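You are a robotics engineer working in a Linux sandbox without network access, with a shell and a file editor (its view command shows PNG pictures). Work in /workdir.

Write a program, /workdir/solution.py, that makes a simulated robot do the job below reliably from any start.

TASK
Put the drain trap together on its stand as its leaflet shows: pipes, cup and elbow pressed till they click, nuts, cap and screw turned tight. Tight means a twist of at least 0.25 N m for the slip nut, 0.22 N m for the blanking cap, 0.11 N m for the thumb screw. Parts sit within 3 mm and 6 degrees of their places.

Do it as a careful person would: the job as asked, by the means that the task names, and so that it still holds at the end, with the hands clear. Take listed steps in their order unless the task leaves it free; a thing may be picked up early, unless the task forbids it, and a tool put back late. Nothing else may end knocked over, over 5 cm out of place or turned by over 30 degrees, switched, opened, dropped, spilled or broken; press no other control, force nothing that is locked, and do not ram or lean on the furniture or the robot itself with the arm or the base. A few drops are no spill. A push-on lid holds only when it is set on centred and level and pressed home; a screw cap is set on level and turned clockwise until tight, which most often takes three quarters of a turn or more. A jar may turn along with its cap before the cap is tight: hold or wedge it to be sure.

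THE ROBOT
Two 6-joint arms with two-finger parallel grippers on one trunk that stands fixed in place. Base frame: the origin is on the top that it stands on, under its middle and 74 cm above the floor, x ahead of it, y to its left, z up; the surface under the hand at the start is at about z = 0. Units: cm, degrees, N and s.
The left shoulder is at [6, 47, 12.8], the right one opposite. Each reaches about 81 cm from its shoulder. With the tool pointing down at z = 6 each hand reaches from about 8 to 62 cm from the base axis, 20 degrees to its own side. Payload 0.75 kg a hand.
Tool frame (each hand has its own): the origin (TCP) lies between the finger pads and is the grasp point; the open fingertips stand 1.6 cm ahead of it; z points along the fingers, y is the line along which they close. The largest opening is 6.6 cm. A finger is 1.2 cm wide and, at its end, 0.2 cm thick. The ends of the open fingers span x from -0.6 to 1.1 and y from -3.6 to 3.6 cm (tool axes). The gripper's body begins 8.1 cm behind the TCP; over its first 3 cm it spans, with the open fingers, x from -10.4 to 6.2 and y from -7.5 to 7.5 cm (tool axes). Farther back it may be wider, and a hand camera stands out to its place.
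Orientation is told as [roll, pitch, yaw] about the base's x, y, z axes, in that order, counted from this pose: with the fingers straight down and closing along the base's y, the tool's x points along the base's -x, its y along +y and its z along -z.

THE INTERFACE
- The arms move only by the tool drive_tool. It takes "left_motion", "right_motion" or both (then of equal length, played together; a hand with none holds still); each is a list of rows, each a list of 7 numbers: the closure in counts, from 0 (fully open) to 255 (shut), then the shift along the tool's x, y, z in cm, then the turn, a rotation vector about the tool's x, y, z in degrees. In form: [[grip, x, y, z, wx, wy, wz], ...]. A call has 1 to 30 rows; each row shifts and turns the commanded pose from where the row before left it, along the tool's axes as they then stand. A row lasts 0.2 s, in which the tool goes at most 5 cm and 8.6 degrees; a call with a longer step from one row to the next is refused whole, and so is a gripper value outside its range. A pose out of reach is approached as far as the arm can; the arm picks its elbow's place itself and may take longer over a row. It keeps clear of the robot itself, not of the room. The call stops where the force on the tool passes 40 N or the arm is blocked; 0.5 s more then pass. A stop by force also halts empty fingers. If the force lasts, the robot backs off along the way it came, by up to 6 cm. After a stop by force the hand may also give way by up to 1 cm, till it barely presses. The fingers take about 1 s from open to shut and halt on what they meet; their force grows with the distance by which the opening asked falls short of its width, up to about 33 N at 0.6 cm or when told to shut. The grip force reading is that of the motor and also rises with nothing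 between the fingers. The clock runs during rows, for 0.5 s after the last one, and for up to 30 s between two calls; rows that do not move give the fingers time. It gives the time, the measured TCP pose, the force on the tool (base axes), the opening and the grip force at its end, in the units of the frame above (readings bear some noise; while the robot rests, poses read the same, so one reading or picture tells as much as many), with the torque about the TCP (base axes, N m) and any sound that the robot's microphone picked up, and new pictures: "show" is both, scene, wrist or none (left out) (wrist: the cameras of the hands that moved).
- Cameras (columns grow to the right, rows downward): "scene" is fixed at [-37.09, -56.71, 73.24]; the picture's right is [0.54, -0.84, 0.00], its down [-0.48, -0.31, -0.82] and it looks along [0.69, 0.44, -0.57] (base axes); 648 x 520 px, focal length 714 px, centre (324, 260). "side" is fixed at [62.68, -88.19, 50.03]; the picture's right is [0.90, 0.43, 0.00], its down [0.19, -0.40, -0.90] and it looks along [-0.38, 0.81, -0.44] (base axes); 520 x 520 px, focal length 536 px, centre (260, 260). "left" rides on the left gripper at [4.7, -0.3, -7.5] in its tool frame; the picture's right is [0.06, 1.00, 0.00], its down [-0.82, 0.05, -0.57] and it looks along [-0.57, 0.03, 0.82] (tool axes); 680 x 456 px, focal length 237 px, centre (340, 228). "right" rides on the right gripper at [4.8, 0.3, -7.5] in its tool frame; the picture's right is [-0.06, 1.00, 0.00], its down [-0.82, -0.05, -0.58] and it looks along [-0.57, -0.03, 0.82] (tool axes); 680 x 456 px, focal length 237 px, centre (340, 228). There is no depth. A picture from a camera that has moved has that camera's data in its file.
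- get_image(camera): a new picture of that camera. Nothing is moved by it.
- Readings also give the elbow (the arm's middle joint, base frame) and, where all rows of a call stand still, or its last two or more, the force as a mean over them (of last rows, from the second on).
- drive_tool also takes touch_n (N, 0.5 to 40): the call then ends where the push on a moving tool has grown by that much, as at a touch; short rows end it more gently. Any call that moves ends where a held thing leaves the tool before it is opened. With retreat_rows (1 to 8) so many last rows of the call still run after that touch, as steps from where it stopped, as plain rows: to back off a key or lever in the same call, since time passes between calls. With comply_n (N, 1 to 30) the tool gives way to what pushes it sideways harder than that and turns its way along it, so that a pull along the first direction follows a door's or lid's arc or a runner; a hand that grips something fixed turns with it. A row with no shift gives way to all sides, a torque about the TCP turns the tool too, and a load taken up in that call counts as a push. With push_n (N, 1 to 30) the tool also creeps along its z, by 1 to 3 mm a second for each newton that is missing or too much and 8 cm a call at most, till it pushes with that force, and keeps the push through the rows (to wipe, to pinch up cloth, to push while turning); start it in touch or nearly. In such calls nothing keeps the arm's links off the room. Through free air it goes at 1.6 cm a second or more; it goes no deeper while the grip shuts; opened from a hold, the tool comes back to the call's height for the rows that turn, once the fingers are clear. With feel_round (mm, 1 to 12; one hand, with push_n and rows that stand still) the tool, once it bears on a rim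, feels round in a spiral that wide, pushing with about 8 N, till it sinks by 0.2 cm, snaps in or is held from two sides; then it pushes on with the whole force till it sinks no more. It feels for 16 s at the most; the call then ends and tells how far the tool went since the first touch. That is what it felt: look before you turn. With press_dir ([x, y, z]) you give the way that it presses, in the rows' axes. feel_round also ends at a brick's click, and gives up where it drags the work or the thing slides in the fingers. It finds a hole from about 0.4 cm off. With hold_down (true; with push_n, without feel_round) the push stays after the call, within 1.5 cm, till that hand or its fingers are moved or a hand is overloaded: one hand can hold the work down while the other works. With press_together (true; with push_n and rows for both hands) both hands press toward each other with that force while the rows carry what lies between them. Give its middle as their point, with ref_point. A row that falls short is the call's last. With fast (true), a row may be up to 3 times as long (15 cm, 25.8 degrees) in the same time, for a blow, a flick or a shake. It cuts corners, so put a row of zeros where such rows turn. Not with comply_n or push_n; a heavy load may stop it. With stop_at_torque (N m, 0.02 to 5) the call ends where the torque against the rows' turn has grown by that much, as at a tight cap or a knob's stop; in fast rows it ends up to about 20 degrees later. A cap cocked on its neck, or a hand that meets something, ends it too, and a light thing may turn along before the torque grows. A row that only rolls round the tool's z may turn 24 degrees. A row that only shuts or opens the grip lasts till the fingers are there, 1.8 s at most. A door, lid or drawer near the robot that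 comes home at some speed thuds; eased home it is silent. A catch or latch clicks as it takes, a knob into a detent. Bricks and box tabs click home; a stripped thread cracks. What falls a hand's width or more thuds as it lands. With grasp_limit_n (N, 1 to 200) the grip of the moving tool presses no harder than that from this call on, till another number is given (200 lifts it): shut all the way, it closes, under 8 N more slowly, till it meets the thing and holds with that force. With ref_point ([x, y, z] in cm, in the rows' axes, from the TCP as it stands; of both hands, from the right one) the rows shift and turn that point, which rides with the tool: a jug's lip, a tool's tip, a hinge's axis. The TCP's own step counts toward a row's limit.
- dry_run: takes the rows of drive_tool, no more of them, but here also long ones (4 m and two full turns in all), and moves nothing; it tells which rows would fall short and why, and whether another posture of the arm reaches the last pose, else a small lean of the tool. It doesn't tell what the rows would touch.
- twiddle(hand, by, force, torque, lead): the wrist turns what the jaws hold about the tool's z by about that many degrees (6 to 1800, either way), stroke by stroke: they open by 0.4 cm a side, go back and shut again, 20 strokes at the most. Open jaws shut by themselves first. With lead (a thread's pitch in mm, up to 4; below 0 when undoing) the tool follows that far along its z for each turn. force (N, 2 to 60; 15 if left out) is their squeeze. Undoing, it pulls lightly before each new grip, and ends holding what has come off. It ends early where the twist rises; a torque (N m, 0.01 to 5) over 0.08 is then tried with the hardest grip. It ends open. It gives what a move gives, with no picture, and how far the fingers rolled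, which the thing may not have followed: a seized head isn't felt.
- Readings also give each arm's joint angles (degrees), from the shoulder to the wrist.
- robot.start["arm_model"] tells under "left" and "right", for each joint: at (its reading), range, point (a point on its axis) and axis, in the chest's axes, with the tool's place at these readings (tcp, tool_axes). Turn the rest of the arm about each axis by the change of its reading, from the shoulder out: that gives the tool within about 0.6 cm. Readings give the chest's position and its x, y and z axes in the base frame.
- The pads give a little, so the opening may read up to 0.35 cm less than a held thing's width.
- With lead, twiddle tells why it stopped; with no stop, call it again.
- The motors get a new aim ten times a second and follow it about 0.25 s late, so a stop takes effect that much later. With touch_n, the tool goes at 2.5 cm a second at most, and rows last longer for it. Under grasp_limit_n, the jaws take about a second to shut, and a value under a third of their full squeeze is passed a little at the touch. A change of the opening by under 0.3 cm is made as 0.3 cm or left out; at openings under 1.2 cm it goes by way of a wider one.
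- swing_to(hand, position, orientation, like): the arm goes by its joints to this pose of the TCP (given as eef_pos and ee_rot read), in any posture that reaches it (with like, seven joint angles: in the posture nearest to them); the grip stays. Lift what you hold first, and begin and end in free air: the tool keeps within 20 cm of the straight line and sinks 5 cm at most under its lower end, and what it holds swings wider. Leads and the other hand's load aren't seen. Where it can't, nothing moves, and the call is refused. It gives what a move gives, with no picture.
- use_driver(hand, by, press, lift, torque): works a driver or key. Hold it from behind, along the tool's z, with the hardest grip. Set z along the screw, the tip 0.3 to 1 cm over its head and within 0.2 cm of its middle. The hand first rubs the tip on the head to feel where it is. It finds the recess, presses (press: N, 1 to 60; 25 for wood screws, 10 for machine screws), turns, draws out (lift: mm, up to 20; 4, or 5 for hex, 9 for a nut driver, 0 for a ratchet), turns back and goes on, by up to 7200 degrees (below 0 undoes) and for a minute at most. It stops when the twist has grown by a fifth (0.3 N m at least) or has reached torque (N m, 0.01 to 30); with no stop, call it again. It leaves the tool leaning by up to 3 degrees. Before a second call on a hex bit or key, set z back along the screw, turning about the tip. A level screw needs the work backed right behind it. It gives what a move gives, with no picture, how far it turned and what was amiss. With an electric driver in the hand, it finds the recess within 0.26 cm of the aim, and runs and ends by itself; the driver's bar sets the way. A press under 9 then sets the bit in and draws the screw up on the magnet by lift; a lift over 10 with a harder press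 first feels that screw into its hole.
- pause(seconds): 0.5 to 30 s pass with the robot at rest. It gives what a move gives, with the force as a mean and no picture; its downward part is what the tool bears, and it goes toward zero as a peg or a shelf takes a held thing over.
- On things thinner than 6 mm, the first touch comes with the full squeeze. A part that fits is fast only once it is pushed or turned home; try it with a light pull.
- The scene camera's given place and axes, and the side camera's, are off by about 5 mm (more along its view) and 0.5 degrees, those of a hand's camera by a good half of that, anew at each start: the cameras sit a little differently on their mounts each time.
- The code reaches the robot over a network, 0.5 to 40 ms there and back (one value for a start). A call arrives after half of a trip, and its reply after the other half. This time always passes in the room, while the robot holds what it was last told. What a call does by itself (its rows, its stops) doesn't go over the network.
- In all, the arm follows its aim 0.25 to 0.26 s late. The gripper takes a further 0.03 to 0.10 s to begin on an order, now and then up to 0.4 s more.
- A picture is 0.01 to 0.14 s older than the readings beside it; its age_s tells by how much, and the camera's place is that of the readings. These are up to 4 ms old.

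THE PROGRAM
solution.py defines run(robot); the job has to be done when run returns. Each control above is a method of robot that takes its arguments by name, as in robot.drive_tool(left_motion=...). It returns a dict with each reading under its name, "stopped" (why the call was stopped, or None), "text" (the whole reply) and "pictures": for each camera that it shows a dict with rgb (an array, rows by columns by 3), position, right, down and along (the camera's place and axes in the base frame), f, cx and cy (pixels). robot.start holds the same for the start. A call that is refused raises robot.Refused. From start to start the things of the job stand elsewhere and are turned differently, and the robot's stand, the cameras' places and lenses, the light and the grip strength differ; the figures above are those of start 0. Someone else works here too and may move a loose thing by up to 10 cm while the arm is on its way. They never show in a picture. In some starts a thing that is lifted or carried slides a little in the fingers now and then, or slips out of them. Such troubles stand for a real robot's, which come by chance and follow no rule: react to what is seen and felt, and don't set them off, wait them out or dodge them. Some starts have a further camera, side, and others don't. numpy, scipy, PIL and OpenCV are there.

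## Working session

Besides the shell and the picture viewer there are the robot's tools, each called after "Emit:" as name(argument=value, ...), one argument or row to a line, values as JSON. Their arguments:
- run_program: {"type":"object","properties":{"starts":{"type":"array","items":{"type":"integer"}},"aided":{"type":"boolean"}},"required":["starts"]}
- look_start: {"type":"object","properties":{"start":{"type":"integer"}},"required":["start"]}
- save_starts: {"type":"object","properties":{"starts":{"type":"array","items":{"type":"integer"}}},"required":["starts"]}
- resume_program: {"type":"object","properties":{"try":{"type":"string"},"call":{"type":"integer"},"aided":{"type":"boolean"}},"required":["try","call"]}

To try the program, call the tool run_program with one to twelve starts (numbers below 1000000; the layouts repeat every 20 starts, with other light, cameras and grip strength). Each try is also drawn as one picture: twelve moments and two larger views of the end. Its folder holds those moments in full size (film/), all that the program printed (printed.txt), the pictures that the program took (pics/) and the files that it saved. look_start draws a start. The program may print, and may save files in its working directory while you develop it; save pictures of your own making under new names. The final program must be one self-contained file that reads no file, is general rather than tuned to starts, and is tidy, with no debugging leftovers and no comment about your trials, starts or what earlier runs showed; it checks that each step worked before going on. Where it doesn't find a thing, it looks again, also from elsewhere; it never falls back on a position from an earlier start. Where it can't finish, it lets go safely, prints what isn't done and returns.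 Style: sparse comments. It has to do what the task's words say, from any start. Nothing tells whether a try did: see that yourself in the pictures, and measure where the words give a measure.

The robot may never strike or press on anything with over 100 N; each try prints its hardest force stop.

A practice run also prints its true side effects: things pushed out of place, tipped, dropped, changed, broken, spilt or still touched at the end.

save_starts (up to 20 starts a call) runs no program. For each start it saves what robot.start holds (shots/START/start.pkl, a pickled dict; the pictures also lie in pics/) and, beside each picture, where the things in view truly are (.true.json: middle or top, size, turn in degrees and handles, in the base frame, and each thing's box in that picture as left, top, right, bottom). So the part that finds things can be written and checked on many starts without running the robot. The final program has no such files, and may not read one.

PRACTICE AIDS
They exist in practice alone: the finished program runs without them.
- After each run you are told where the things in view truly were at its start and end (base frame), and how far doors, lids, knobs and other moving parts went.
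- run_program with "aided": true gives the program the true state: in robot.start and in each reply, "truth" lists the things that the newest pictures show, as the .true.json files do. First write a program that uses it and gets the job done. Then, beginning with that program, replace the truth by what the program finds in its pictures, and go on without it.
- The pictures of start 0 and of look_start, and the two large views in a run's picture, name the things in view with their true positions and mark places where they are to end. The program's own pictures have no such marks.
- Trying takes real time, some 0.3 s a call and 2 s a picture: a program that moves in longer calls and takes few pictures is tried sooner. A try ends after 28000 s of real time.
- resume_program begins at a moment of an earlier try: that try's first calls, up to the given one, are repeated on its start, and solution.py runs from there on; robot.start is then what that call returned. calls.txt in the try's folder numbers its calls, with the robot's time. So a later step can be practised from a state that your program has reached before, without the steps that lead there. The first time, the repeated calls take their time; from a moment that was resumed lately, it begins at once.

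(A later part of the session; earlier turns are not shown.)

```bash
cd /workdir/src; cat f_parts.py g_arm.py
```

```text
# ---------------------------------------------------------------- the stand and the parts

BOARD_TOP = 0.9
INLET, OUTLET, BRANCH = np.array([0, 1.07, 10.95]), np.array([0, -7.46, 10.95]), np.array([0, 8.59, 9.48])
BOARD = Box((-8, -34, 0), (18, 34, BOARD_TOP), 1, 0.3)
PLATE = Box((-5, -12, BOARD_TOP), (5, 12, 1.88), 1, 0.5)
SOCKET = [(0, -3.6, 0), (2.08, -3.6, 0), (2.08, -2.0, 0), (2.17, -2.0, 0.3), (2.17, -0.14), (2.06, 0, 0.4), (1.8, 0, 0.4),
          (1.64, -0.15), (1.64, -2.0, 0.4), (0, -2.0)]
SPOUT = [(0, -2.8, 0), (1.28, -2.8, 0), (1.28, -1.3, 0), (1.37, -1.25, 0), (1.37, -0.3, 0.3), (1.26, 0), (0.66, 0, 0.5),
         (0.66, 0.12, 0), (0.55, 0.23, 0.5), (0, 0.23)]
BEND = [(0, (INLET[1] + OUTLET[1]) / 2 + 4.265 * math.cos(a), 8.3 - 4.265 * math.sin(a)) for a in np.linspace(0, math.pi, 5)]
PIPEWORK = ([rod(a, b, 2.0) for a, b in zip(BEND, BEND[1:])] + [rod((0, 1, 5.6), (0, 9.4, 5.0), 1.2), rod((0, 8.6, 5), (0, 8.6, 7), 1.2),
            Box((-1.2, 7.2, 1.9), (1.2, 9.2, 4.2)), Box((-2.3, -4.6, 1.9), (2.3, -1.8, 3.6))])
MOUTHS = [Lathe(SOCKET, pose(INLET)), Lathe(SOCKET, pose(OUTLET)), Lathe(SPOUT, pose(BRANCH))]
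HOLDER = Lathe([(0, 0.9, 0), (0.98, 0.9, 0.3), (0.98, 2.2, 0.5), (0, 2.2)], pose((13.55, 0.05, 0)))
PEGS = [shape for y, r, bar in ((28, 1.45, 2.2), (-28, 1.45, 2.2), (20, 1.72, 3.0), (-20, 0.5, 1.45))
        for shape in (rod((-3.5, y, 0.9), (-3.5, y, 2.1), r), Box((-4.1, y - bar, 0.9), (-2.9, y + bar, 1.8)))]
LEAFLETS = Box((0, -64, -3), (12, 64, 29.8), at=pose((25.1, 0, 0), turns(1, math.atan(0.5))))
BASKET = Box((-10.2, -71, 0), (21.4, -44, 8.5))
TABLE, WALL = Box((-60, -120, -9), (60, 120, 0)), Box((-60, 64, 0), (60, 90, 120))
MOUTH_SOLIDS = place(MOUTHS, np.eye(4))
STAND = place([PLATE], np.eye(4)) + MOUTH_SOLIDS
LANDMARKS = place([BOARD, HOLDER], np.eye(4)) + STAND
SCREENS = place(PIPEWORK, np.eye(4))
ROOM = place(PEGS + [TABLE, WALL, LEAFLETS, BASKET, Box((-5, -66, 8), (16, -49, 12))], np.eye(4))


PEGGED = [(name, pose((-3.5, y, z))) for name, y, z in (("branch washer", -20, 2.0), ("pipe seal", 28, 2.1), ("pipe seal", -28, 2.1), ("waste gasket", 20, 2.0))]
UNSEEN = place([Box((-9, -46, 0), (27, 46, 6.5)), Box((-4, -12, 0), (4, 12, 13))], np.eye(4))


def ground(P):
    """The height of what bears a loose part, under points P."""
    x, y = P[..., 0], P[..., 1]
    z = np.where((np.abs(x - 5) < 13) & (np.abs(y) < 34), BOARD_TOP, 0)
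    return np.maximum(np.where((np.abs(x) < 5) & (np.abs(y) < 12), 1.88, z), (x - 25.1) * 2)


class Part:
    """A part of the trap, with its frame at its middle and z up as it is fitted. Heights given here count from its foot.

    A hold is (height, width, depth of that spot in the fingers). The part is brought to its seat from the height
    lift above it, and let go at the height start."""

    def __init__(self, name, colour, kind, outline, holds, seat, lift, start=0.0, torque=0.0, squeeze=200):
        self.name, self.colour, self.kind, self.lift, self.start = name, colour, kind, lift, start
        self.torque, self.squeeze = torque, squeeze
        self.half = max(p[1] for p in outline) / 2
        self.radius = max(p[0] for p in outline)
        self.size = math.hypot(self.radius, self.half)
        self.shapes = [Lathe(outline, pose((0, 0, -self.half)))]
        self.skin = self.shapes[0].skin(0.9)
        self.seat = pose(np.add(seat, (0, 0, self.half)))
        self.spins = np.arange(24) * 15 * DEG
        self.holds = [(pose((0, 0, height - self.half)), width, depth) for height, width, depth in holds]
        self.tilts, self.lean, self.sink = np.r_[-7, 7, np.arange(-165, 181, 15)] * DEG, 50 * DEG, 0.0
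        self.T = self.in_hand = self.host = self.top = None
        self.placed = self.clicked = self.done = self.slender = False
        self.leeway, self.tried = 0.6, []

    def finished(self):
        return self.done if self.kind in ("push", "thread") else self.placed

    def solids(self, T=None):
        return place(self.shapes, self.T if T is None else T)


def ring(inner, outer, thick):
    return [(inner, 0, 0.3), (outer, 0, 0.5), (outer, thick), (inner, thick)]


def pipe(length):
    return [(1.12, 0), (1.47, 0, 0.5), (1.6, 0.15, 0.5), (1.6, length - 1.2), (1.34, length - 1.2, 0.5), (1.34, length), (1.12, length)]


def make_seal(mouth, length):
    """A seal is too soft to be held across; it is pinched by its wall."""
    seal = Part("pipe seal", "blue", "ring", ring(1.66, 2.05, 0.6), [], mouth, length - 1.2, length - 1.85)
    seal.holds = [(pose((0, y, 0.25)), 0.38, 1.56) for y in (-1.85, 1.85)]
    seal.tilts, seal.sink = np.array([-21, -14, -7, 0, 7, 14, 21]) * DEG, 0.45
    return seal


def make_gasket():
    gasket = Part("waste gasket", "black", "ring", ring(1.93, 2.86, 0.4), [], INLET + 9 * EZ, 1.5, 0.1, squeeze=12)
    gasket.holds = [(pose((0, y, 0.35)), 0.8, 1.56) for y in (-2.4, 2.4)]
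    gasket.tilts, gasket.sink = np.arange(-12, 13, 6) * DEG, 0.55
    return gasket


def make_elbow():
    outline = [(0, 1.2), (1.4, 1.2, 0), (1.4, 0), (1.76, 0), (1.76, 2.05, 0.4), (1.76, 3.9, 0.5), (1.05, 4.6, 0.7), (0, 4.6)]
    elbow = Part("outlet elbow", "grey", "push", outline, [(3.0, 3.52, 0.6)], OUTLET + 3 * EZ, 2.2)
    spout = pose((0, 0, 2.9 - elbow.half), align(EZ, EX))
    elbow.shapes.append(Lathe([(0, 1, 0), (1.5, 1, 0), (1.5, 3.22), (1.25, 3.22), (1.25, 1.9, 0), (0, 1.9)], spout))
    elbow.skin = np.vstack([shape.skin(0.9) for shape in elbow.shapes])
    spots = [(elbow.holds[0][0], 3.52, 0.6, 180), (pose((0, 0, 0.7 - elbow.half)), 3.52, 0.6, 30), (spout @ pose((0, 0, 2.7)), 3.0, 0.6, 30),
             (pose((0, 0, 0.45 - elbow.half)), 3.52, 0.95, 30), (spout @ pose((0, 0, 2.9)), 3.0, 0.95, 30)]
    elbow.holds = [(F @ pose(R=turns(2, a * DEG)), width, depth) for F, width, depth, step in spots for a in range(0, 360, step)]
    elbow.seat[:3, :3], elbow.spins = turns(2, -math.pi / 2), np.zeros(1)
    return elbow


def make_parts():
    nut = [(2.23, 0), (2.6, 0), (2.6, 1.97), (1.64, 1.97), (1.64, 1.7, 0.3), (2.23, 1.7, 0)]
    cap = [(0, 1.4), (1.42, 1.4, 0), (1.42, 0), (1.78, 0), (1.78, 1.75, 0.7), (1.65, 1.88, 0.5), (0, 1.88)]
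    cup = [(0.33, 1.3, 0), (1.38, 1.3, 0), (1.38, 0), (1.8, 0), (1.8, 2.06, 0.3), (2.67, 2.06), (2.67, 4.0), (1.88, 4.0, 0.3), (1.88, 4.24, 0.5),
           (1.72, 4.24), (1.72, 2.7, 0.5), (0.33, 2.7)]
    flange = [(0.36, 0, 0.3), (1.62, 0), (1.62, 1.3, 0.3), (2.9, 1.3, 0.5), (2.9, 1.5), (2.8, 1.6, 0.5), (1.5, 1.6), (1.42, 1.5, 0.3), (1.42, 0.3, 0.3),
              (0.36, 0.3)]
    dome = [(0, 3.3), (1.14, 3.3, 0), (1.14, 0), (1.45, 0, 0.4), (1.45, 1.38), (1.45, 3.15, 0.4), (1.45, 3.58), (1.26, 3.8), (0, 3.8)]
    screw = [(0, 0), (0.28, 0), (0.28, 1.05, 0.3), (0.56, 1.05), (0.56, 2.6, 0.3), (0.87, 2.6), (0.87, 4.1), (0, 4.1)]
    stacks = ((INLET, 8.2), (OUTLET, 6.2))
    parts = [Part("branch washer", "red", "ring", ring(0.73, 1.27, 0.4), [(0.2, 2.54, 1.1)], BRANCH, 1.5, squeeze=5),
             Part("long pipe", "white", "push", pipe(8.2), [(z, 3.2, 0.6) for z in (6.0, 4.6, 3.0, 1.4)] + [(z, 3.2, 1.15) for z in (5.6, 1.6)], INLET - 2 * EZ, 3.0),
             Part("short pipe", "grey", "push", pipe(6.2), [(z, 3.2, 0.6) for z in (4.0, 2.7, 1.2)] + [(z, 3.2, 1.15) for z in (3.9, 1.2)], OUTLET - 2 * EZ, 3.0),
             Part("blanking cap", "black", "thread", cap, [(1.05, 3.5, 0.8), (1.3, 3.5, 1.1)], BRANCH - EZ, 2.6, 0.95, 0.22),
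             *[make_seal(mouth, length) for mouth, length in stacks],
             *[Part("slip nut", "white", "thread", nut, [(1.1, 5.1, 0.8), (1.3, 5.1, 1.1)], mouth - 1.1 * EZ, length + 0.1, length - 4.5, 0.25) for mouth, length in stacks],
             Part("waste cup", "white", "push", cup, [(3.1, 5.34, 0.7), (1.0, 3.6, 0.7)], INLET + 5 * EZ, 2.2),
             make_elbow(),
             make_gasket(),
             Part("waste flange", "metal", "lay", flange, [(1.45, 5.7, 1.1), (0.5, 3.24, 0.9)], INLET + 8.1 * EZ, 2.5),
             Part("thumb screw", "brass", "thread", screw, [(3.4, 1.74, 0.9), (3.4, 1.74, 1.2), (1.8, 1.12, 1.25)], INLET + 7.35 * EZ, 2.1, 0.6, 0.11),
             Part("strainer dome", "metal", "lay", dome, [(2.8, 2.9, 0.7), (1.2, 2.9, 0.7), (2.6, 2.9, 1.15)], INLET + 8.4 * EZ, 4.0)]
    for k, host in ((4, 1), (5, 2), (6, 1), (7, 2), (8, 1), (9, 2), (10, 8), (11, 8), (12, 11), (13, 11)):
        parts[k].host = parts[host]
    for k, top in ((1, (7.0, 3.7, True)), (2, (5.0, 3.7, True)), (8, (4.0, 4.3, False)), (9, (4.6, 0.6, False))):
        parts[k].top = top
    parts[6].leeway = parts[7].leeway = 0.9
    parts[12].lean, parts[12].slender = 6.5 * DEG, True
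    for part in parts:
        grid = np.random.default_rng(0).uniform(-part.size, part.size, (20000, 3))
        part.balance = grid[clearance(part.solids(np.eye(4)), grid[:, None]) < 0].mean(0) * ((1, 0, 1) if len(part.spins) == 1 else EZ)
    return parts


# ---------------------------------------------------------------- one arm

FRICTION = np.array([0.12, 0.92, 0.36, 0.2, 0.28, 0.2]) * DEG
SAG = np.array([0, -0.22, 0.03, 0, 0, 0]) * DEG
WANDER = np.r_[np.ones(3) * 0.05, np.ones(3) * 0.12 * DEG]
OPEN = 6.6


def read_pose(reply, hand):
    roll, pitch, yaw = np.array(reply[hand + "_ee_rot"]) * DEG
    return pose(reply[hand + "_eef_pos"], turns(2, yaw) @ turns(1, pitch) @ turns(0, roll) @ DOWN)


def counts(gap):
    return float(np.clip(255 * (1 - gap / OPEN), 0, 255))


class Arm:
    """Drives one arm in the stand's frame, and learns from its camera how its readings are off."""

    def __init__(self, robot, name, sounds):
        self.robot, self.name, self.side = robot, name, 1 if name == "left" else -1
        start = robot.start
        self.shoulder = np.round(np.add(start["chest position"], start["arm_model"][name]["point"][1]), 1)
        self.take(start)
        self.reset_aim()
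        self.grip, self.opening, self.held, self.width, self.sounds = counts(self.gap), OPEN, None, 0.0, sounds
        self.given_mount = inv(self.read) @ View(start["pictures"][name]).T
        self.mount, self.mount_spread = self.given_mount, spread(0.25, 0.25)
        # joint zeros, the shoulder's place, and a lasting and a passing error of the tool
        self.state = np.r_[np.zeros(6), self.shoulder, np.zeros(12)]
        self.doubt = np.diag(np.r_[np.array([1.2, 1, 1, 2.5, 2.5, 2.5]) * DEG, 1.4, 1.4, 0.3, 0.1, 0.1, 0.1, np.ones(3) * 0.3 * DEG, WANDER] ** 2)
        self.seen_at, self.wood = self.read, None

    def take(self, reply):
        self.read = read_pose(reply, self.name)
        self.q = solve(self.shoulder, self.read)
        self.gap, self.angles = reply[self.name + "_finger_gap"], list(reply[self.name + "_joint angles"])
        self.force = np.array(reply.get(self.name + "_mean force", reply[self.name + "_wrist_force"]))
        self.twist = float(-self.read[:3, 2] @ reply[self.name + "_torque"])

    def hold(self, part, in_hand):
        self.held, self.width, part.in_hand = part, self.gap, in_hand

    @property
    def joints(self):
        return self.q + self.state[:6]

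    @property
    def tool(self):
        return self.forward(self.joints)

    def tip(self):
        d = self.state[9:15] + self.state[15:]
        return pose(d[:3], rot(d[3:]))

    def forward(self, joints):
        return chain(self.state[6:9], joints)[0] @ self.tip()

    def inverse(self, T):
        return solve(self.state[6:9], T @ inv(self.tip()))

    def room(self, joints):
        """How far the joints are from their limits; below zero they are out of reach."""
        q = joints - self.state[:6]
        return np.minimum(q - LIMITS[:, 0], LIMITS[:, 1] - q).min(-1)

    def within_reach(self, T):
        wrist = apply(T, (0, 0, -WRIST)) - self.state[6:9]
        return shifted(T, wrist * (min(1, 60.1 / norm(wrist)) - 1))

    def leaned(self, T, point=(0, 0, 1)):
        """The pose T, leaning about a point of the tool as far as it takes to be within reach."""
        centre = apply(T, point)
        axis = unit(cross(apply(T, (0, 0, -WRIST)) - centre, self.state[6:9] - centre))
        for lean in np.arange(0, 30, 0.5) * DEG:
            L = twist(np.r_[0, 0, 0, axis * lean], centre) @ T
            if norm(apply(L, (0, 0, -WRIST)) - self.state[6:9]) < 60.2:
                break
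        return L

    def learn_mount(self, picture):
        view = View(picture, self.mount)
        view.gap = self.gap
        fit = search([view], finger_edges, np.eye(4), self.mount_spread)
        if fit.score > 0.45:
            self.mount, self.mount_spread = inv(fit.T) @ self.mount, fit.C + spread(0.02, 0.03)

    def look(self, landmarks, blockers, picture=None):
        """A picture whose camera pose is fitted to the landmarks; view.sure is the quality of that fit."""
        picture = picture or self.robot.get_image(camera=self.name)["pictures"][self.name]
        self.read = View(picture).T @ inv(self.given_mount)
        self.q = solve(self.shoulder, self.read)
        way, turn = apart(self.read, self.seen_at)
        self.seen_at, keep = self.read, math.exp(-way / 10 - turn / 0.5)
        fade = np.r_[np.ones(15), np.ones(6) * keep]
        fade_in = np.r_[np.ones(6) * 0.03 * DEG, np.zeros(9), WANDER] ** 2 * (1.1 - keep * keep)
        self.state, self.doubt = self.state * fade, self.doubt * np.outer(fade, fade) + np.diag(fade_in)
        tool = self.tool
        view, centre = hand_view(picture, self.mount, tool, self.gap), pose(tool[:3, 3])
        axes = np.kron(np.eye(2), tool[:3, :3])
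        F = np.hstack([jacobian(self.state[6:9], self.joints), np.eye(6)[:, :3], axes, axes])
        C = F @ self.doubt @ F.T
        rough = np.trace(C[3:, 3:]) > (1.2 * DEG) ** 2

        def edges_of(_, T):
            return view.edges(place_all(landmarks, T @ inv(centre)), place_all(blockers, T @ inv(centre)) + near, 4.0)

        near = place(self.held.shapes, tool @ self.held.in_hand) if self.held else []
        fit = search([view], edges_of, centre, C + spread(0.05, 0.2), 8000 if rough else 600, 6 if rough else 2)
        view.sure = fit.score if fit.count > 25 else 0.0
        if view.sure > (0.42 if rough else 0.3):
            before = np.linalg.inv(C + spread(0.05, 0.2))
            d = untwist(inv(fit.T @ inv(centre)), tool[:3, 3])
            gained = np.linalg.inv(fit.C) - before
            mix = self.doubt @ F.T @ np.linalg.inv(np.eye(6) + gained @ C)
            self.state = self.state + mix @ np.linalg.solve(fit.C, d)
            self.doubt = self.doubt - mix @ gained @ F @ self.doubt
            for _ in range(2):
                rest = untwist(twist(F @ mix @ np.linalg.solve(fit.C, d), tool[:3, 3]) @ tool @ inv(self.tool), tool[:3, 3])
                self.state = self.state + self.doubt @ F.T @ np.linalg.solve(F @ self.doubt @ F.T, rest)
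            view.T = self.tool @ self.mount
        return view

    def loosen(self):
        """Allows for the stand's having been pushed or turned a little."""
        B = np.zeros((len(self.state), 3))
        B[6, 0] = B[7, 1] = 0.12
        B[[0, 6, 7], 2] = np.array([1, -self.state[7], self.state[6]]) * 0.3 * DEG
        self.doubt = self.doubt + B @ B.T

    def send(self, rows, **options):
        reply = self.robot.drive_tool(**{self.name + "_motion": [[float(v) for v in row] for row in rows]}, **options)
        self.take(reply)
        self.sounds += re.findall(r"snap|pop|thud|crack", " ".join(re.findall(r"heard: (.*)", reply["text"])))
        if reply["stopped"] or "push_n" in options or "comply_n" in options:
            self.reset_aim()
        if self.held and ("left the tool" in reply["text"] or self.gap < 0.4 * self.width):
            part, self.held = self.held, None
            part.T = part.T if part.placed else None
            raise Trouble("the %s has slipped out of the fingers" % part.name)
        return reply

    def reset_aim(self):
        self.aim, self.slack, self.adrift = self.q.copy(), SAG.copy(), True

    def fix_aim(self):
        """After a stop the commanded pose is known only roughly; a swing to it makes it exact again."""
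        if self.adrift:
            T = chain(self.shoulder, self.aim)[0]
            R = T[:3, :3] @ DOWN
            angles = math.atan2(R[2, 1], R[2, 2]), -math.asin(R[2, 0]), math.atan2(R[1, 0], R[0, 0])
            try:
                reply = self.robot.swing_to(hand=self.name, position=T[:3, 3].tolist(), orientation=[a / DEG for a in angles], like=self.angles)
            except self.robot.Refused:
                return
            self.take(reply)
            self.slack, self.adrift = SAG.copy(), bool(reply["stopped"])

    def rows(self, aims):
        rows = []
        poses = chain(self.shoulder, np.vstack([self.aim, aims]))[0]
        for A, B in zip(poses, poses[1:]):
            step = inv(A) @ B
            d = np.r_[step[:3, 3], rotvec(step[:3, :3]) / DEG]
            n = int(max(norm(d[:3]) / 4.9, norm(d[3:]) / 8.5)) + 1
            rows += [[self.grip, *(rot(-i / n * d[3:] * DEG) @ d[:3] / n), *(d[3:] / n)] for i in range(n)]
        self.aim = aims[-1]
        return rows

    def follow(self, path, rest=0, touching=False, **options):
        """Drives through joint angles, a row each, leading every joint by its friction."""
        path = np.asarray(path) - self.state[:6]
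        lead, aims, was = self.aim - self.q - self.slack, [], self.q
        for step, q in zip(np.diff(path, axis=0, prepend=[was]), path):
            lead = np.clip(lead + step * FRICTION / (0.06 * DEG), -FRICTION, FRICTION)
            aims.append(q + self.slack + lead)
        rows = self.rows(np.array(aims)) + [[self.grip] + [0] * 6] * rest
        for i in range(0, len(rows), 30):
            reply = self.send(rows[i:i + 30], **options)
            if reply["stopped"]:
                return reply
        if touching:
            return reply
        lag = self.aim - self.q - self.slack
        moved = ((self.q - was) * lead > 0) & (np.abs(self.q - was) > 0.15 * DEG) & (np.abs(lead) > 0.9 * FRICTION)
        amiss = lag - np.where(moved, lead, np.clip(lag, -FRICTION, FRICTION))
        self.slack = self.slack + np.clip(np.where(np.abs(amiss) > FRICTION, 0.8, 0.45) * amiss, -1.5 * DEG, 1.5 * DEG)
        return reply

    def line(self, T, step=1.5):
        """Joint angles along the straight way to T, eased in and out."""
        now = self.tool
        way, turn = apart(now, T)
        n = int(max(way / step, turn / (5 * DEG))) + 2
        d = untwist(T @ inv(now), now[:3, 3])
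        return self.inverse(np.array([twist(d * s, now[:3, 3]) @ now for s in eased(n)]))

    def glide(self, T, step=1.5, **options):
        path = self.line(T, step)
        if self.room(path).min() < -4 * DEG:
            raise Trouble("out of reach")
        return self.follow(path, **options)

    def settle(self, T, within=0.1, point=(0, 0, 0), scale=(1, 1, 1), tries=4):
        """Glides till a point of the tool is near its place."""
        for _ in range(tries):
            off = norm((apply(T, point) - apply(self.tool, point)) * scale)
            if off < within and apart(T, self.tool)[1] < 1.2 * DEG:
                break
            self.glide(T, rest=1)
        return norm((apply(T, point) - apply(self.tool, point)) * scale)

    def roll(self, degrees, step, **options):
        count = math.ceil(abs(degrees) / step)
        for n in [25] * (count // 25) + [count % 25]:
            self.aim = self.aim + [0, 0, 0, 0, 0, degrees * DEG * n / count]
            reply = self.send([[self.grip, 0, 0, 0, 0, 0, degrees / count]] * n + [[self.grip] + [0] * 6] * 2, **options)
            if reply["stopped"]:
                break
        return reply

    def relax(self):
        self.send(self.rows((self.q + self.slack)[None]))

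    def fingers(self, gap, limit=200):
        self.grip = counts(gap)
        return self.send([[self.grip] + [0] * 6] * 2, grasp_limit_n=limit)


def eased(n):
    s = np.arange(1, n + 1) / n
    return s - 0.7 * np.sin(2 * math.pi * s) / (2 * math.pi)
```

```bash
cd /workdir/src; cat h_cell.py i_find.py
```

```text
# ---------------------------------------------------------------- both arms in the room

LINK = [Lathe([(0, -4), (r, -3), (r, n + 3), (0, n + 4)]) for r, n in ((3.8, 30.6), (3.6, 30.0))]


class Cell:
    """The arms, the parts and what is known of their places."""

    def __init__(self, robot):
        self.robot, self.parts = robot, make_parts()
        self.sounds, self.landmarks = [], LANDMARKS
        self.arms = [Arm(robot, hand, self.sounds) for hand in HANDS]
        self.rng = np.random.default_rng(1)
        self.fixed = LANDMARKS + SCREENS + ROOM

    def other(self, arm):
        return self.arms[arm is self.arms[0]]

    def find_stand(self):
        pegged = [solid for name, T in PEGGED for solid in next(part for part in self.parts if part.name == name).solids(T)]
        pictures = self.robot.start["pictures"]
        for attempt in range(4):
            views = [View(pictures[name]) for name in (("scene",), ("scene", "side"), HANDS, ("scene",))[attempt] if name in pictures]
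            wide = 1 + attempt // 2
            fit = max((search(views, lambda view, T: view.edges(place_all(LANDMARKS + pegged, T), (), 6.0),
                              pose((31 + x, y, 0), turns(2, yaw * DEG)), spread((2.5, 2.5, 0.4), (0.4, 0.4, 2)), 2500, 1)
                       for x in range(-9 * wide, 9 * wide + 1, 6) for y in range(-12 * wide, 12 * wide + 1, 6)
                       for yaw in ((0,) if attempt < 3 else (-12, -6, 6, 12))), key=lambda fit: fit.score)
            if fit.score > 0.45:
                break
            pictures = {name: self.robot.get_image(camera=name)["pictures"][name] for name in pictures}
        else:
            raise Trouble("the trap's stand is not in view")
        yaw = math.atan2(fit.T[1, 0], fit.T[0, 0])
        base = inv(pose(fit.T[:3, 3] * [1, 1, 0], turns(2, yaw)))
        feet = [rod(arm.shoulder * [1, 1, 0], arm.shoulder * [1, 1, 0.2], 11) for arm in self.arms]
        self.fixed = self.fixed + place([rod((0, 0, 0), (0, 0, 12), 7), rod((0, 0, 6), (-22, 0, 60), 4)] + feet, base)
        for arm in self.arms:
            arm.state[0], arm.state[6:9] = -yaw, apply(base, arm.shoulder)
            arm.learn_mount(pictures[arm.name])
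            self.look(arm, pictures[arm.name])

    def arm_solids(self, arm, joints=None):
        joints = arm.joints if joints is None else joints
        _, elbow, wrist, _ = chain(arm.state[6:9], joints)
        tool = arm.forward(joints)
        links = [(link, pose(a, align(EZ, b - a))) for link, a, b in zip(LINK, (arm.state[6:9], elbow), (elbow, wrist))]
        return links + hand_solids(tool, arm.gap) + (arm.held.solids(tool @ arm.held.in_hand) if arm.held else [])

    def part_solids(self, but=()):
        held = [arm.held for arm in self.arms]
        return [solid for part in self.parts if part.T is not None and part not in but and part not in held for solid in part.solids()]

    def obstacles(self, arm=None, but=()):
        return self.fixed + self.part_solids(but) + (self.arm_solids(self.other(arm)) if arm else [])

    def free(self, arm, joints, solids, gap=None, loaded=True):
        """The clearance of the arm, and of what it holds, for each set of joint angles."""
        centres, radii = hand_balls(max(arm.gap, OPEN * (1 - arm.grip / 255)) if gap is None else gap)
        if arm.held and loaded:
            skin = apply(arm.held.in_hand, arm.held.skin)
            centres, radii = np.vstack([centres, skin]), np.r_[radii, np.full(len(skin), 0.1)]
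        T, elbow, wrist, _ = chain(arm.state[6:9], joints)
        s = np.linspace(0.17, 1, 6)[:, None]
        links = np.concatenate([wrist[:, None] + s * (elbow - wrist)[:, None], elbow[:, None] + s[:3] * (arm.state[6:9] - elbow)[:, None]], 1)
        return clearance(solids, np.concatenate([spread_over(T @ arm.tip(), centres), links], 1), np.r_[radii, np.full(9, 5.0)])

    def look(self, arm, picture=None):
        known = [part for part in self.parts if part.done]
        others = self.arm_solids(self.other(arm))
        view = arm.look(self.landmarks + [solid for part in known for solid in part.solids()], SCREENS + self.part_solids(known) + others, picture)
        view.arm, view.hidden_by = arm, others
        return view

    def route(self, arm, goal, solids, margin=1.5):
        """Joint angles to go by, so that the arm gets to the goal clear of everything."""
        start = arm.joints
        ends = [(arm.forward(j), min(margin, float(self.free(arm, j[None], solids)[0]) - 0.15)) for j in (start, goal)]

        def passable(a, b):
            joints = np.linspace(a, b, int(np.abs((b - a) * [55, 55, 50, 25, 25, 12]).sum() / 2.0) + 3)
            T = arm.forward(joints)
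            need = margin
            for end, least in ends:
                way = np.linalg.norm(T[:, :3, 3] - end[:3, 3], axis=1) + 5 * np.linalg.norm(T[:, :3, :3] - end[:3, :3], axis=(1, 2))
                need = np.minimum(need, least + 0.2 * np.maximum(way - 1, 0))
            return all((self.free(arm, joints[k], solids) >= need[k]).all() for k in (slice(2, None, 5), slice(None)) if len(joints[k]))

        if passable(start, goal):
            return [goal]
        before, after = [(start, [])], [(goal, [goal])]
        for k in range(70):
            for tree, rival in ((before, after), (after, before)):
                if k < 5:
                    node, way = tree[0] if k < 2 else tree[-1]
                    via = arm.inverse(arm.within_reach(shifted(arm.forward(tree[0][0]), (4, 9, 15, 22, 30)[k] * EZ)))
                else:
                    node, way = tree[self.rng.integers(len(tree))]
                    via = node + self.rng.uniform(0, 0.7, 6) * (rival[-1][0] - node) + self.rng.normal(size=6) * [0.15, 0.15, 0.2, 0.3, 0.3, 0.4]
                if arm.room(via) < 0 or via[4] < 0.2 or not passable(node, via):
                    continue
                way = way + [via] if tree is before else [via] + way
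                tree.append((via, way))
                for far, rest in sorted(rival, key=lambda entry: norm(entry[0] - via))[:6]:
                    if passable(via, far):
                        path = [start] + (way + rest if tree is before else rest + way)
                        for i in range(len(path) - 2, 0, -1):
                            if passable(path[i - 1], path[i + 1]):
                                del path[i]
                        return path[1:]
        raise Trouble("no free way for the %s arm" % arm.name)

    def travel(self, arm, T, but=(), more=()):
        arm.fix_aim()
        goal = arm.inverse(T)
        if arm.room(goal) < -3 * DEG:
            raise Trouble("out of reach")
        path, was = [], arm.joints
        for via in self.route(arm, goal, self.obstacles(arm, but) + list(more)):
            poses = arm.forward(np.linspace(was, via, 9))
            way, turn = np.sum([apart(A, B) for A, B in zip(poses, poses[1:])], 0)
            path += list(was + eased(int(max(way / 2.8, turn / (5.5 * DEG))) + 2)[:, None] * (via - was))
            was = via
        reply = arm.follow(path, rest=1)
        if reply["stopped"]:
            raise Trouble("the %s arm was stopped on its way: %s" % (arm.name, reply["stopped"]))

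    def sight(self, point, distance, ahead=(12, 42), unlike=(), more=(), arms=None):
        """A picture of a point from about that distance, by the empty hand that gets the best view of it."""
        count, best = 900, (np.inf,)
        solids, screens = self.obstacles() + list(more), LANDMARKS + SCREENS + self.part_solids([p for p in self.parts if not p.done])
        for arm in arms or [arm for arm in self.arms if not arm.held]:
            a, b, tilt, forward = (self.rng.uniform(*span, count) * DEG for span in ((-180, 180), (-180, 180), (0, 40), ahead))
            tools = np.tile(np.eye(4), (count, 1, 1))
            tools[:, :3, :3] = R = turns(2, a) @ turns(1, tilt) @ turns(2, b) @ DOWN
            rays = R[:, :, 2] * np.cos(forward)[:, None] - R[:, :, 0] * np.sin(forward)[:, None]
            far = distance * (1 + self.rng.uniform(0, 1, count) ** 2)
            tools[:, :3, 3] = point - far[:, None] * rays - R @ arm.mount[:3, 3]
            joints = arm.inverse(tools)
            room = np.minimum(arm.room(joints), joints[:, 4] - 0.3)
            cost = (3 * np.log(far / distance) + 3 * (np.arccos(-rays[:, 2]) - 0.5) ** 2 + np.exp(-np.maximum(room, 0) / (8 * DEG))
                    + 0.35 * np.linalg.norm((joints - arm.joints) * [2, 2, 2, 1, 1, 0.6], axis=1))
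            for view in unlike:
                cost += np.exp((rays @ unit(point - view.eye) - 1) / 0.1)
            cost[(room < 2 * DEG) | (tools[:, 2, 3] < 6)] = np.inf
            spots = point + np.array([(0, 0, 0), (2, 2, 0), (2, -2, 0), (-2, 2, 0), (-2, -2, 0)]) * distance / 15
            for k in np.argsort(cost):
                if cost[k] < best[0] and self.free(arm, joints[k:k + 1], solids, OPEN)[0] > 1.7:
                    eye = point - far[k] * rays[k]
                    value = cost[k] + 0.7 * (cast(screens, eye, spots - eye) < 0.8).sum()
                    if value < best[0]:
                        best = value, arm, tools[k]
        if len(best) == 1:
            raise Trouble("no hand gets a view")
        _, arm, T = best
        if not self.other(arm).held:
            self.park(self.other(arm), more)
        arm.grip = 0
        self.travel(arm, T, more=more)
        return self.look(arm)

    def park(self, arm, more=()):
        T = pose(arm.state[6:9] + [25, -arm.side * 9, 13], turns(2, -arm.side * 0.5) @ DOWN)
        if apart(arm.tool, T)[0] > 3:
            self.travel(arm, T, more=more)


# ---------------------------------------------------------------- finding loose parts

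GRID = np.stack(np.meshgrid(np.arange(-26, 27, 0.4), np.arange(-56, 58, 0.4), indexing="ij"), -1)
WOOD = (BOARD, TABLE, HOLDER)
BRIGHTNESS = {"white": (-0.3, 9), "grey": (-0.7, 0.05), "black": (-9, -0.6), "metal": (-0.7, 9)}
VIVID = ("brass", "red", "blue")
SURVEYS = ([(4, 8), (17, 8), (17, 22), (4, 22), (4, 36), (17, 36)], [(-10, 8), (-10, 22), (-6, 38), (10, 44), (22, 29), (10, 15)])


def family(part):
    return part.colour if part.colour in VIVID else "plain"


def tints(rgb, wood=(1, 0, 0)):
    """Warmth, greenness and brightness of colours, against those of the wooden board."""
    r, g, b = np.moveaxis(np.log(rgb + 6.0), -1, 0)
    return (r - b) / wood[0], g - (r + b) / 2 - wood[1], (r + g + b) / 3 - wood[2]


def likeness(view, uv, colour):
    warm, green, _ = tints(view.look_up(view.rgb, uv), view.wood)
    if colour == "brass":
        return np.clip((warm - 1.25) / 0.4, 0, 1) * np.clip(green / 0.08, 0, 1)
    if colour == "red":
        return np.clip(-green / 0.1 - 2, 0, 1)
    if colour == "blue":
        return np.clip(-2 * warm - 0.6, 0, 1)
    return np.clip((0.75 - warm) / 0.3, 0, 1) * np.clip(2 * warm + 2, 0, 1)


def shows(view, P, solids):
    """Which of the points the picture shows, past the fingers and these solids."""
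    uv, depth = view.project(P)
    seen = (view.look_up(view.free, uv) > 0) & (depth > 3)
    seen[seen] = cast(solids + view.hidden_by, view.eye, P[seen] - view.eye) > 1
    return seen


def best_views(views, point, solids):
    """The pictures that show a place whole, the nearest first."""
    P = point + np.array([(3 * math.cos(a), 3 * math.sin(a), 0.5) for a in range(6)] + [(0, 0, 0.5), (0, 0, 2.5)])
    ranked = [(norm(view.eye - point) * (1 + 2.5 * (1 - shows(view, P, solids).mean())), k) for k, view in enumerate(views) if shows(view, P[6:7], solids)[0]]
    return [views[k] for _, k in sorted(ranked)]


def spots(views, colour, solids, on_wood=True):
    """Places (strength, point) where the pictures agree on something of that colour."""
    found = []
    for height, least in ((0.3, 0.08), (1.0, 0.08)) if colour in VIVID else ((0.4, 0.2), (1.5, 0.2), (3.7, 0.17)):
        P = np.dstack([GRID, ground(GRID) + height]).reshape(-1, 3)
        votes, weights = np.zeros(len(P)), np.full(len(P), 0.15)
        for view in views:
            far = np.linalg.norm(P - view.eye, axis=1)
            k = np.flatnonzero(far < 60)
            k = k[shows(view, P[k], solids)]
            if on_wood:
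                k = k[(P[k, 0] > -12) & np.isinf(cast([s for s in solids if s[0] not in (BOARD, TABLE, LEAFLETS)], view.eye, P[k] - view.eye))]
                k = k[view.on_level(view.project(P[k])[0], 0)[:, 0] < 26]
            weights[k] += (20 / np.maximum(far[k], 20)) ** 2
            votes[k] += (20 / np.maximum(far[k], 20)) ** 2 * likeness(view, view.project(P[k])[0], colour)
        share = ((votes / weights) ** 2).reshape(GRID.shape[:2])
        blobs = cv2.GaussianBlur(share, (0, 0), 4.2 if height < 3 else 3)
        peaks = (blobs == cv2.dilate(blobs, np.ones((9, 9)))) & (blobs > least * (1 if height < 3 else 1.3))
        found += list(zip(blobs[peaks], P[peaks.ravel()]))
    kept = []
    for strength, P in sorted(found, key=lambda spot: -spot[0]):
        if all(norm((P - other)[:2]) > 1.5 for _, other in kept):
            kept.append((strength, P))
    return kept


def postures(part):
    """The ways in which a part may be turned where it lies."""
    tilts = {"long pipe": (0, 78, 90, 102, 180), "short pipe": (0, 75, 90, 105, 180), "thumb screw": (72, 90, 108, 180),
             "waste cup": (0, 16, 32, 52, 70, 88, 106, 124, 164, 180), "outlet elbow": (74, 90, 106),
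             "strainer dome": (0, 16, 74, 90, 106, 180)}.get(part.name, (0, 15, 30) if part.half < 0.4 else (0, 16, 32, 48, 90, 164, 180))
    rolls = [(tilt, roll) for tilt in tilts for roll in ((-90, 90) if len(part.spins) == 1 else (0,))]
    if len(part.spins) == 1:
        rolls += [(90, roll) for roll in (-110, -70, 70, 110, 180)] + [(0.1, 0), (50, 0)]
    found = []
    for tilt, roll in rolls:
        count = 24 if len(part.spins) == 1 else max(1, round(24 * math.sin(tilt * DEG)))
        found += list(turns(2, np.arange(count) * 2 * math.pi / count) @ turns(1, tilt * DEG) @ turns(2, roll * DEG))
    return found


def resting(part, R, xy):
    """The height of a part's middle when it rests, turned by R, at each place xy."""
    skin = part.skin @ R.T
    skin = skin[skin[:, 2] < skin[:, 2].min() + 2.2]
    return (ground(np.asarray(xy)[..., None, :] + skin[:, :2]) - skin[:, 2]).max(-1)


def upright_spin(part, T):
    """The same pose, spun about the part's axis so that its y is level."""
    if len(part.spins) == 1 or abs(T[2, 2]) > 0.9995:
        return T
    return T @ pose(R=turns(2, math.atan2(T[2, 1], T[2, 0])))


def wobble(part, T):
    """How far a pose is from one in which the part could rest."""
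    xy, centre = np.array([(0, 0), (0.35, 0), (-0.35, 0), (0, 0.35), (0, -0.35)]), apply(T, part.balance)
    rises = []
    for lean in [np.zeros(3)] + [np.array([math.cos(a), math.sin(a), 0]) * 11 * DEG for a in np.arange(8) * math.pi / 4]:
        L = twist(np.r_[0, 0, 0, lean], centre) @ T
        rises.append(resting(part, L[:3, :3], L[:2, 3] + xy) - L[2, 3])
    return float((np.maximum(rises[0] - np.min(rises, 0) - 0.02, 0) * 6 + np.maximum(np.abs(rises[0]) - 0.3, 0)).min())


def oddness(part, T):
    """What speaks against a pose before any picture is seen."""
    return 4 * min(wobble(part, T), 1) + 3 * (T[2, 2] < -0.7 and part.kind != "push")


def slots(T, view):
    """The evidence of the band of slots round the dome."""
    out = turns(2, np.arange(48) * math.pi / 24)[:, :, 0] @ T[:3, :3].T
    X = apply(T, (0, 0, 0.4)) + 1.45 * out
    X = X[((view.eye - X) * out).sum(1) > 0.1 * norm(view.eye - X[0])]
    if len(X) < 6:
        return 0.0
    uv, n, _ = view.lines(X, np.tile(T[:3, 2], (len(X), 1)), X[0])
    return 14 * (view.peaks(uv, n, 3)[1][:, 0].mean() - 0.35)


def evidence(part, fit, view, scene):
    """How much of a picture's edges and colours the part explains in this pose."""
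    T = fit.T
    (u, v), depth = view.project(T[:3, 3])
    scale = view.f * norm(T[:3, 3] - view.eye) / max(depth, 2) ** 2
    steps = np.arange(-part.size - 0.8, part.size + 0.8, 0.2) * scale
    uv = np.stack(np.meshgrid(u + steps, v + steps), -1)
    rays = view.rays(uv).reshape(-1, 3)
    near = cast(part.solids(T), view.eye, rays).reshape(uv.shape[:2])
    others = cast([solid for solid in scene if solid[0] not in WOOD] + view.hidden_by, view.eye, rays).reshape(near.shape)
    clear = (view.look_up(view.free, uv) > 0) & (others >= near - 0.5)
    inside, body = np.isfinite(near) & clear, np.isfinite(near).astype(np.uint8)
    rim = (cv2.dilate(body, np.ones((7, 7))) > cv2.dilate(body, np.ones((3, 3)))) & clear
    if inside.sum() < 8:
        return 0.0
    low, high = BRIGHTNESS.get(part.colour, (-9, 9))
    bright = np.median(tints(view.look_up(view.rgb, uv[inside]), view.wood)[2])
    like = np.minimum(likeness(view, uv, part.colour) + 0.3 * (part.colour == "metal") * inside, 1)
    filled = np.where(np.isinf(others) | (part.colour in VIVID), like - 0.6, np.minimum(like - 0.6, 0.1))[inside].sum()
    area = 0.04 * (1.6 * filled - 0.6 * like[rim].sum() - 2 * inside.sum() * max(low - bright, bright - high, 0))
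    chance = 0.2 + 0.15 * np.isfinite(others[inside]).mean()
    if part.name == "strainer dome":
        area += slots(T, view)
    return area * (2.5 if part.colour in VIVID else 1) + (fit.score - chance) * fit.count * 3 * max(depth, 6) / view.f


def guesses(part, view, xy):
    """Rough poses of a part near xy that suit a picture, the best first."""
    grid = np.stack(np.meshgrid(*[np.arange(-6, 7) * 0.28] * 2), -1).reshape(-1, 2) + xy
    ranked, maps = [], view.maps()
    for R in postures(part):
        places = np.c_[grid, resting(part, R, grid)]
        T = pose(places[len(places) // 2], R)
        X, tangent, w = view.edges(part.solids(T), (), 5.0)
        if len(X):
            uv, n, G = view.lines(X, tangent, T[:3, 3])
            way = np.rint(np.arctan2(n[:, 1], n[:, 0]) * 8 / math.pi).astype(int) % 8
            ij = ((uv[:, :, None] + G[:, :, :3] @ (places - T[:3, 3]).T) / 2 + 0.5).astype(int)
            value = w @ (maps[way[:, None], np.clip(ij[:, 1], 0, maps.shape[1] - 1), np.clip(ij[:, 0], 0, maps.shape[2] - 1)] - 0.15)
            ranked.append((value.max(), pose(places[np.argmax(value)], R)))
    ranked.sort(key=lambda entry: -entry[0])
    ranked = ranked[:30] + [entry for entry in ranked[30:] if entry[1][2, 2] > 0.999]
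    return [T for _, T in sorted(ranked, key=lambda entry: -entry[0] * (1 - 0.1 * oddness(part, entry[1])))]


def alike(part, A, B, times=1):
    turn = apart(A, B)[1] if len(part.spins) == 1 else angle(A[:3, 2], B[:3, 2])
    return apart(A, B)[0] < 0.25 * times and turn < 5 * DEG * times


def locate(part, views, starts, scene):
    """The pose, among those near the given ones, that the pictures bear out best; the first picture is the nearest."""
    edges_of, fits = edges_for(part.shapes, [solid for solid in scene if solid[0] not in (BOARD, TABLE, LEAFLETS)]), []
    for T in starts:
        fit = refine(views[:1], edges_of, T, spread((0.3, 0.3, 0.15), 5 if abs(T[2, 2]) < 0.999 else (1, 1, 5)), reach=4)
        if not any(alike(part, fit.T, other.T) for other in fits):
            fit.merit = evidence(part, fit, views[0], scene) - oddness(part, fit.T)
            fits.append(fit)
    fits = sorted(fits, key=lambda fit: -fit.merit)[:4]
    for fit in fits:
        if fit.merit > max(fits[0].merit - 10, 0):
            for view in views[1:]:
                fit.merit += 0.6 * evidence(part, refine([view], edges_of, fit.T, spread(0.35, 2), reach=5), view, scene)
    return max(fits, key=lambda fit: fit.merit, default=None)


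def assign(parts, table, depth=4):
    """Total merit and the fit for each part (or None), such that no two of them fill the same room."""
    merit = np.array([[fit.merit if fit else 0.0 for fit in row] + [2.0] * len(parts) for row in table])
    chosen = [(i, j) for i, j in zip(*linear_sum_assignment(-merit)) if j < len(table[i]) and table[i][j]]
    for (i, j), (k, n) in itertools.combinations(chosen, 2):
        A, B = table[i][j].T, table[k][n].T
        if apart(A, B)[0] < 1.2 or (parts[i].shapes[0].distance(apply(inv(table[i][j].T @ parts[i].shapes[0].at) @ B, parts[k].skin)) < 0).mean() > 0.15:
            options = []
            for a, b in sorted(((i, j), (k, n)), key=lambda cell: merit[cell])[:1 + (depth > 0)]:
                fewer = [[None if fit is table[a][b] else fit for fit in row] for row in table]
                options.append(assign(parts, fewer, depth - 1))
            return max(options, key=lambda option: option[0])
    fits = dict(chosen)
    return sum(merit[cell] - 2 for cell in chosen), [table[i][fits[i]] if i in fits else None for i in range(len(parts))]


class Finder(Cell):
    def prepare(self, view):
        """Readies a picture for the search for parts, by blanking the edges that the furniture explains."""
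        view.wood = view.arm.wood
        X = view.edges(place([BOARD, PLATE, LEAFLETS], np.eye(4)), SCREENS, 1.0)[0]
        view.ignored = np.rint(view.project(X)[0])
        view.lighten()
        return view

    def scenery(self):
        return LANDMARKS + SCREENS + ROOM + [solid for part in self.parts if part.placed for solid in part.solids()]

    def sweep(self, places):
        """Pictures of the places from well above, and the colour of the board in them."""
        views = []
        for x, y in places:
            try:
                views.append(self.sight(np.array([x, y, 1.5]), 22, (36, 48), more=UNSEEN, arms=[self.arms[int(y < 0)]]))
                views[-1].lighten()
            except Trouble:
                continue
        board = np.stack(np.meshgrid(np.arange(6, 17), np.arange(-32, 33), [BOARD_TOP + 0.05]), -1).reshape(-1, 3)
        for arm in self.arms:
            own = [view for view in views if view.arm is arm]
            if arm.wood is None and own:
                colours = [view.look_up(view.rgb, view.project(board[shows(view, board, SCREENS + LANDMARKS)])[0]) for view in own]
                arm.wood = np.median(tints(np.concatenate(colours)), 1)
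        return [self.prepare(view) for view in views]

    def survey(self):
        """Finds all the parts that are not yet on the trap."""
        loose = [part for part in self.parts if not part.placed and all(arm.held is not part for arm in self.arms)]
        kinds, scene, views, columns, examined = {part.name: part for part in loose}, self.scenery(), [], [], []
        for part in loose:
            part.T = None
        self.landmarks = LANDMARKS
        for places in SURVEYS:
            views += self.sweep([(x, y * arm.side) for arm in self.arms for x, y in places])
            for name, T in PEGGED:
                near = best_views(views, T[:3, 3], scene)[:2]
                if name in kinds and near:
                    columns.append({name: locate(kinds[name], near, [T], [solid for solid in scene if solid[0] not in PEGS])})
                    columns[-1][name].merit += oddness(kinds[name], columns[-1][name].T)
                    if columns[-1][name].merit > 8:
                        examined.append((family(kinds[name]), T[:3, 3], kinds[name].radius + 0.6))
                    note("pegged", name, columns[-1][name].merit)
            found = [(colour, P) for colour in {family(part) for part in loose if part.T is None} for _, P in spots(views, colour, scene)]
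            for colour, P in sorted(found, key=lambda spot: spot[1][1]):
                if any(colour == other and norm((P - Q)[:2]) < radius for other, Q, radius in examined):
                    continue
                examined.append((colour, P, 1.2))
                try:
                    views.append(self.prepare(self.sight(P, 14, more=UNSEEN)))
                except Trouble:
                    pass
                near = best_views(views, P, scene)[:3]
                if near:
                    columns.append({name: locate(part, near, guesses(part, near[0], P[:2])[:8], scene) for name, part in kinds.items() if family(part) == colour})
                    for view in views:
                        view.lighten()
                    note("spot", P, near[0], {name: round(fit.merit, 1) for name, fit in columns[-1].items() if fit and fit.merit > 3})
            for part, fit in zip(loose, assign(loose, [[column.get(part.name) for column in columns] for part in loose])[1]):
                part.T = fit.T if fit else None
                note("found", part.name, fit.merit if fit else 0, part)
            if all(part.T is not None for part in loose):
                break
```

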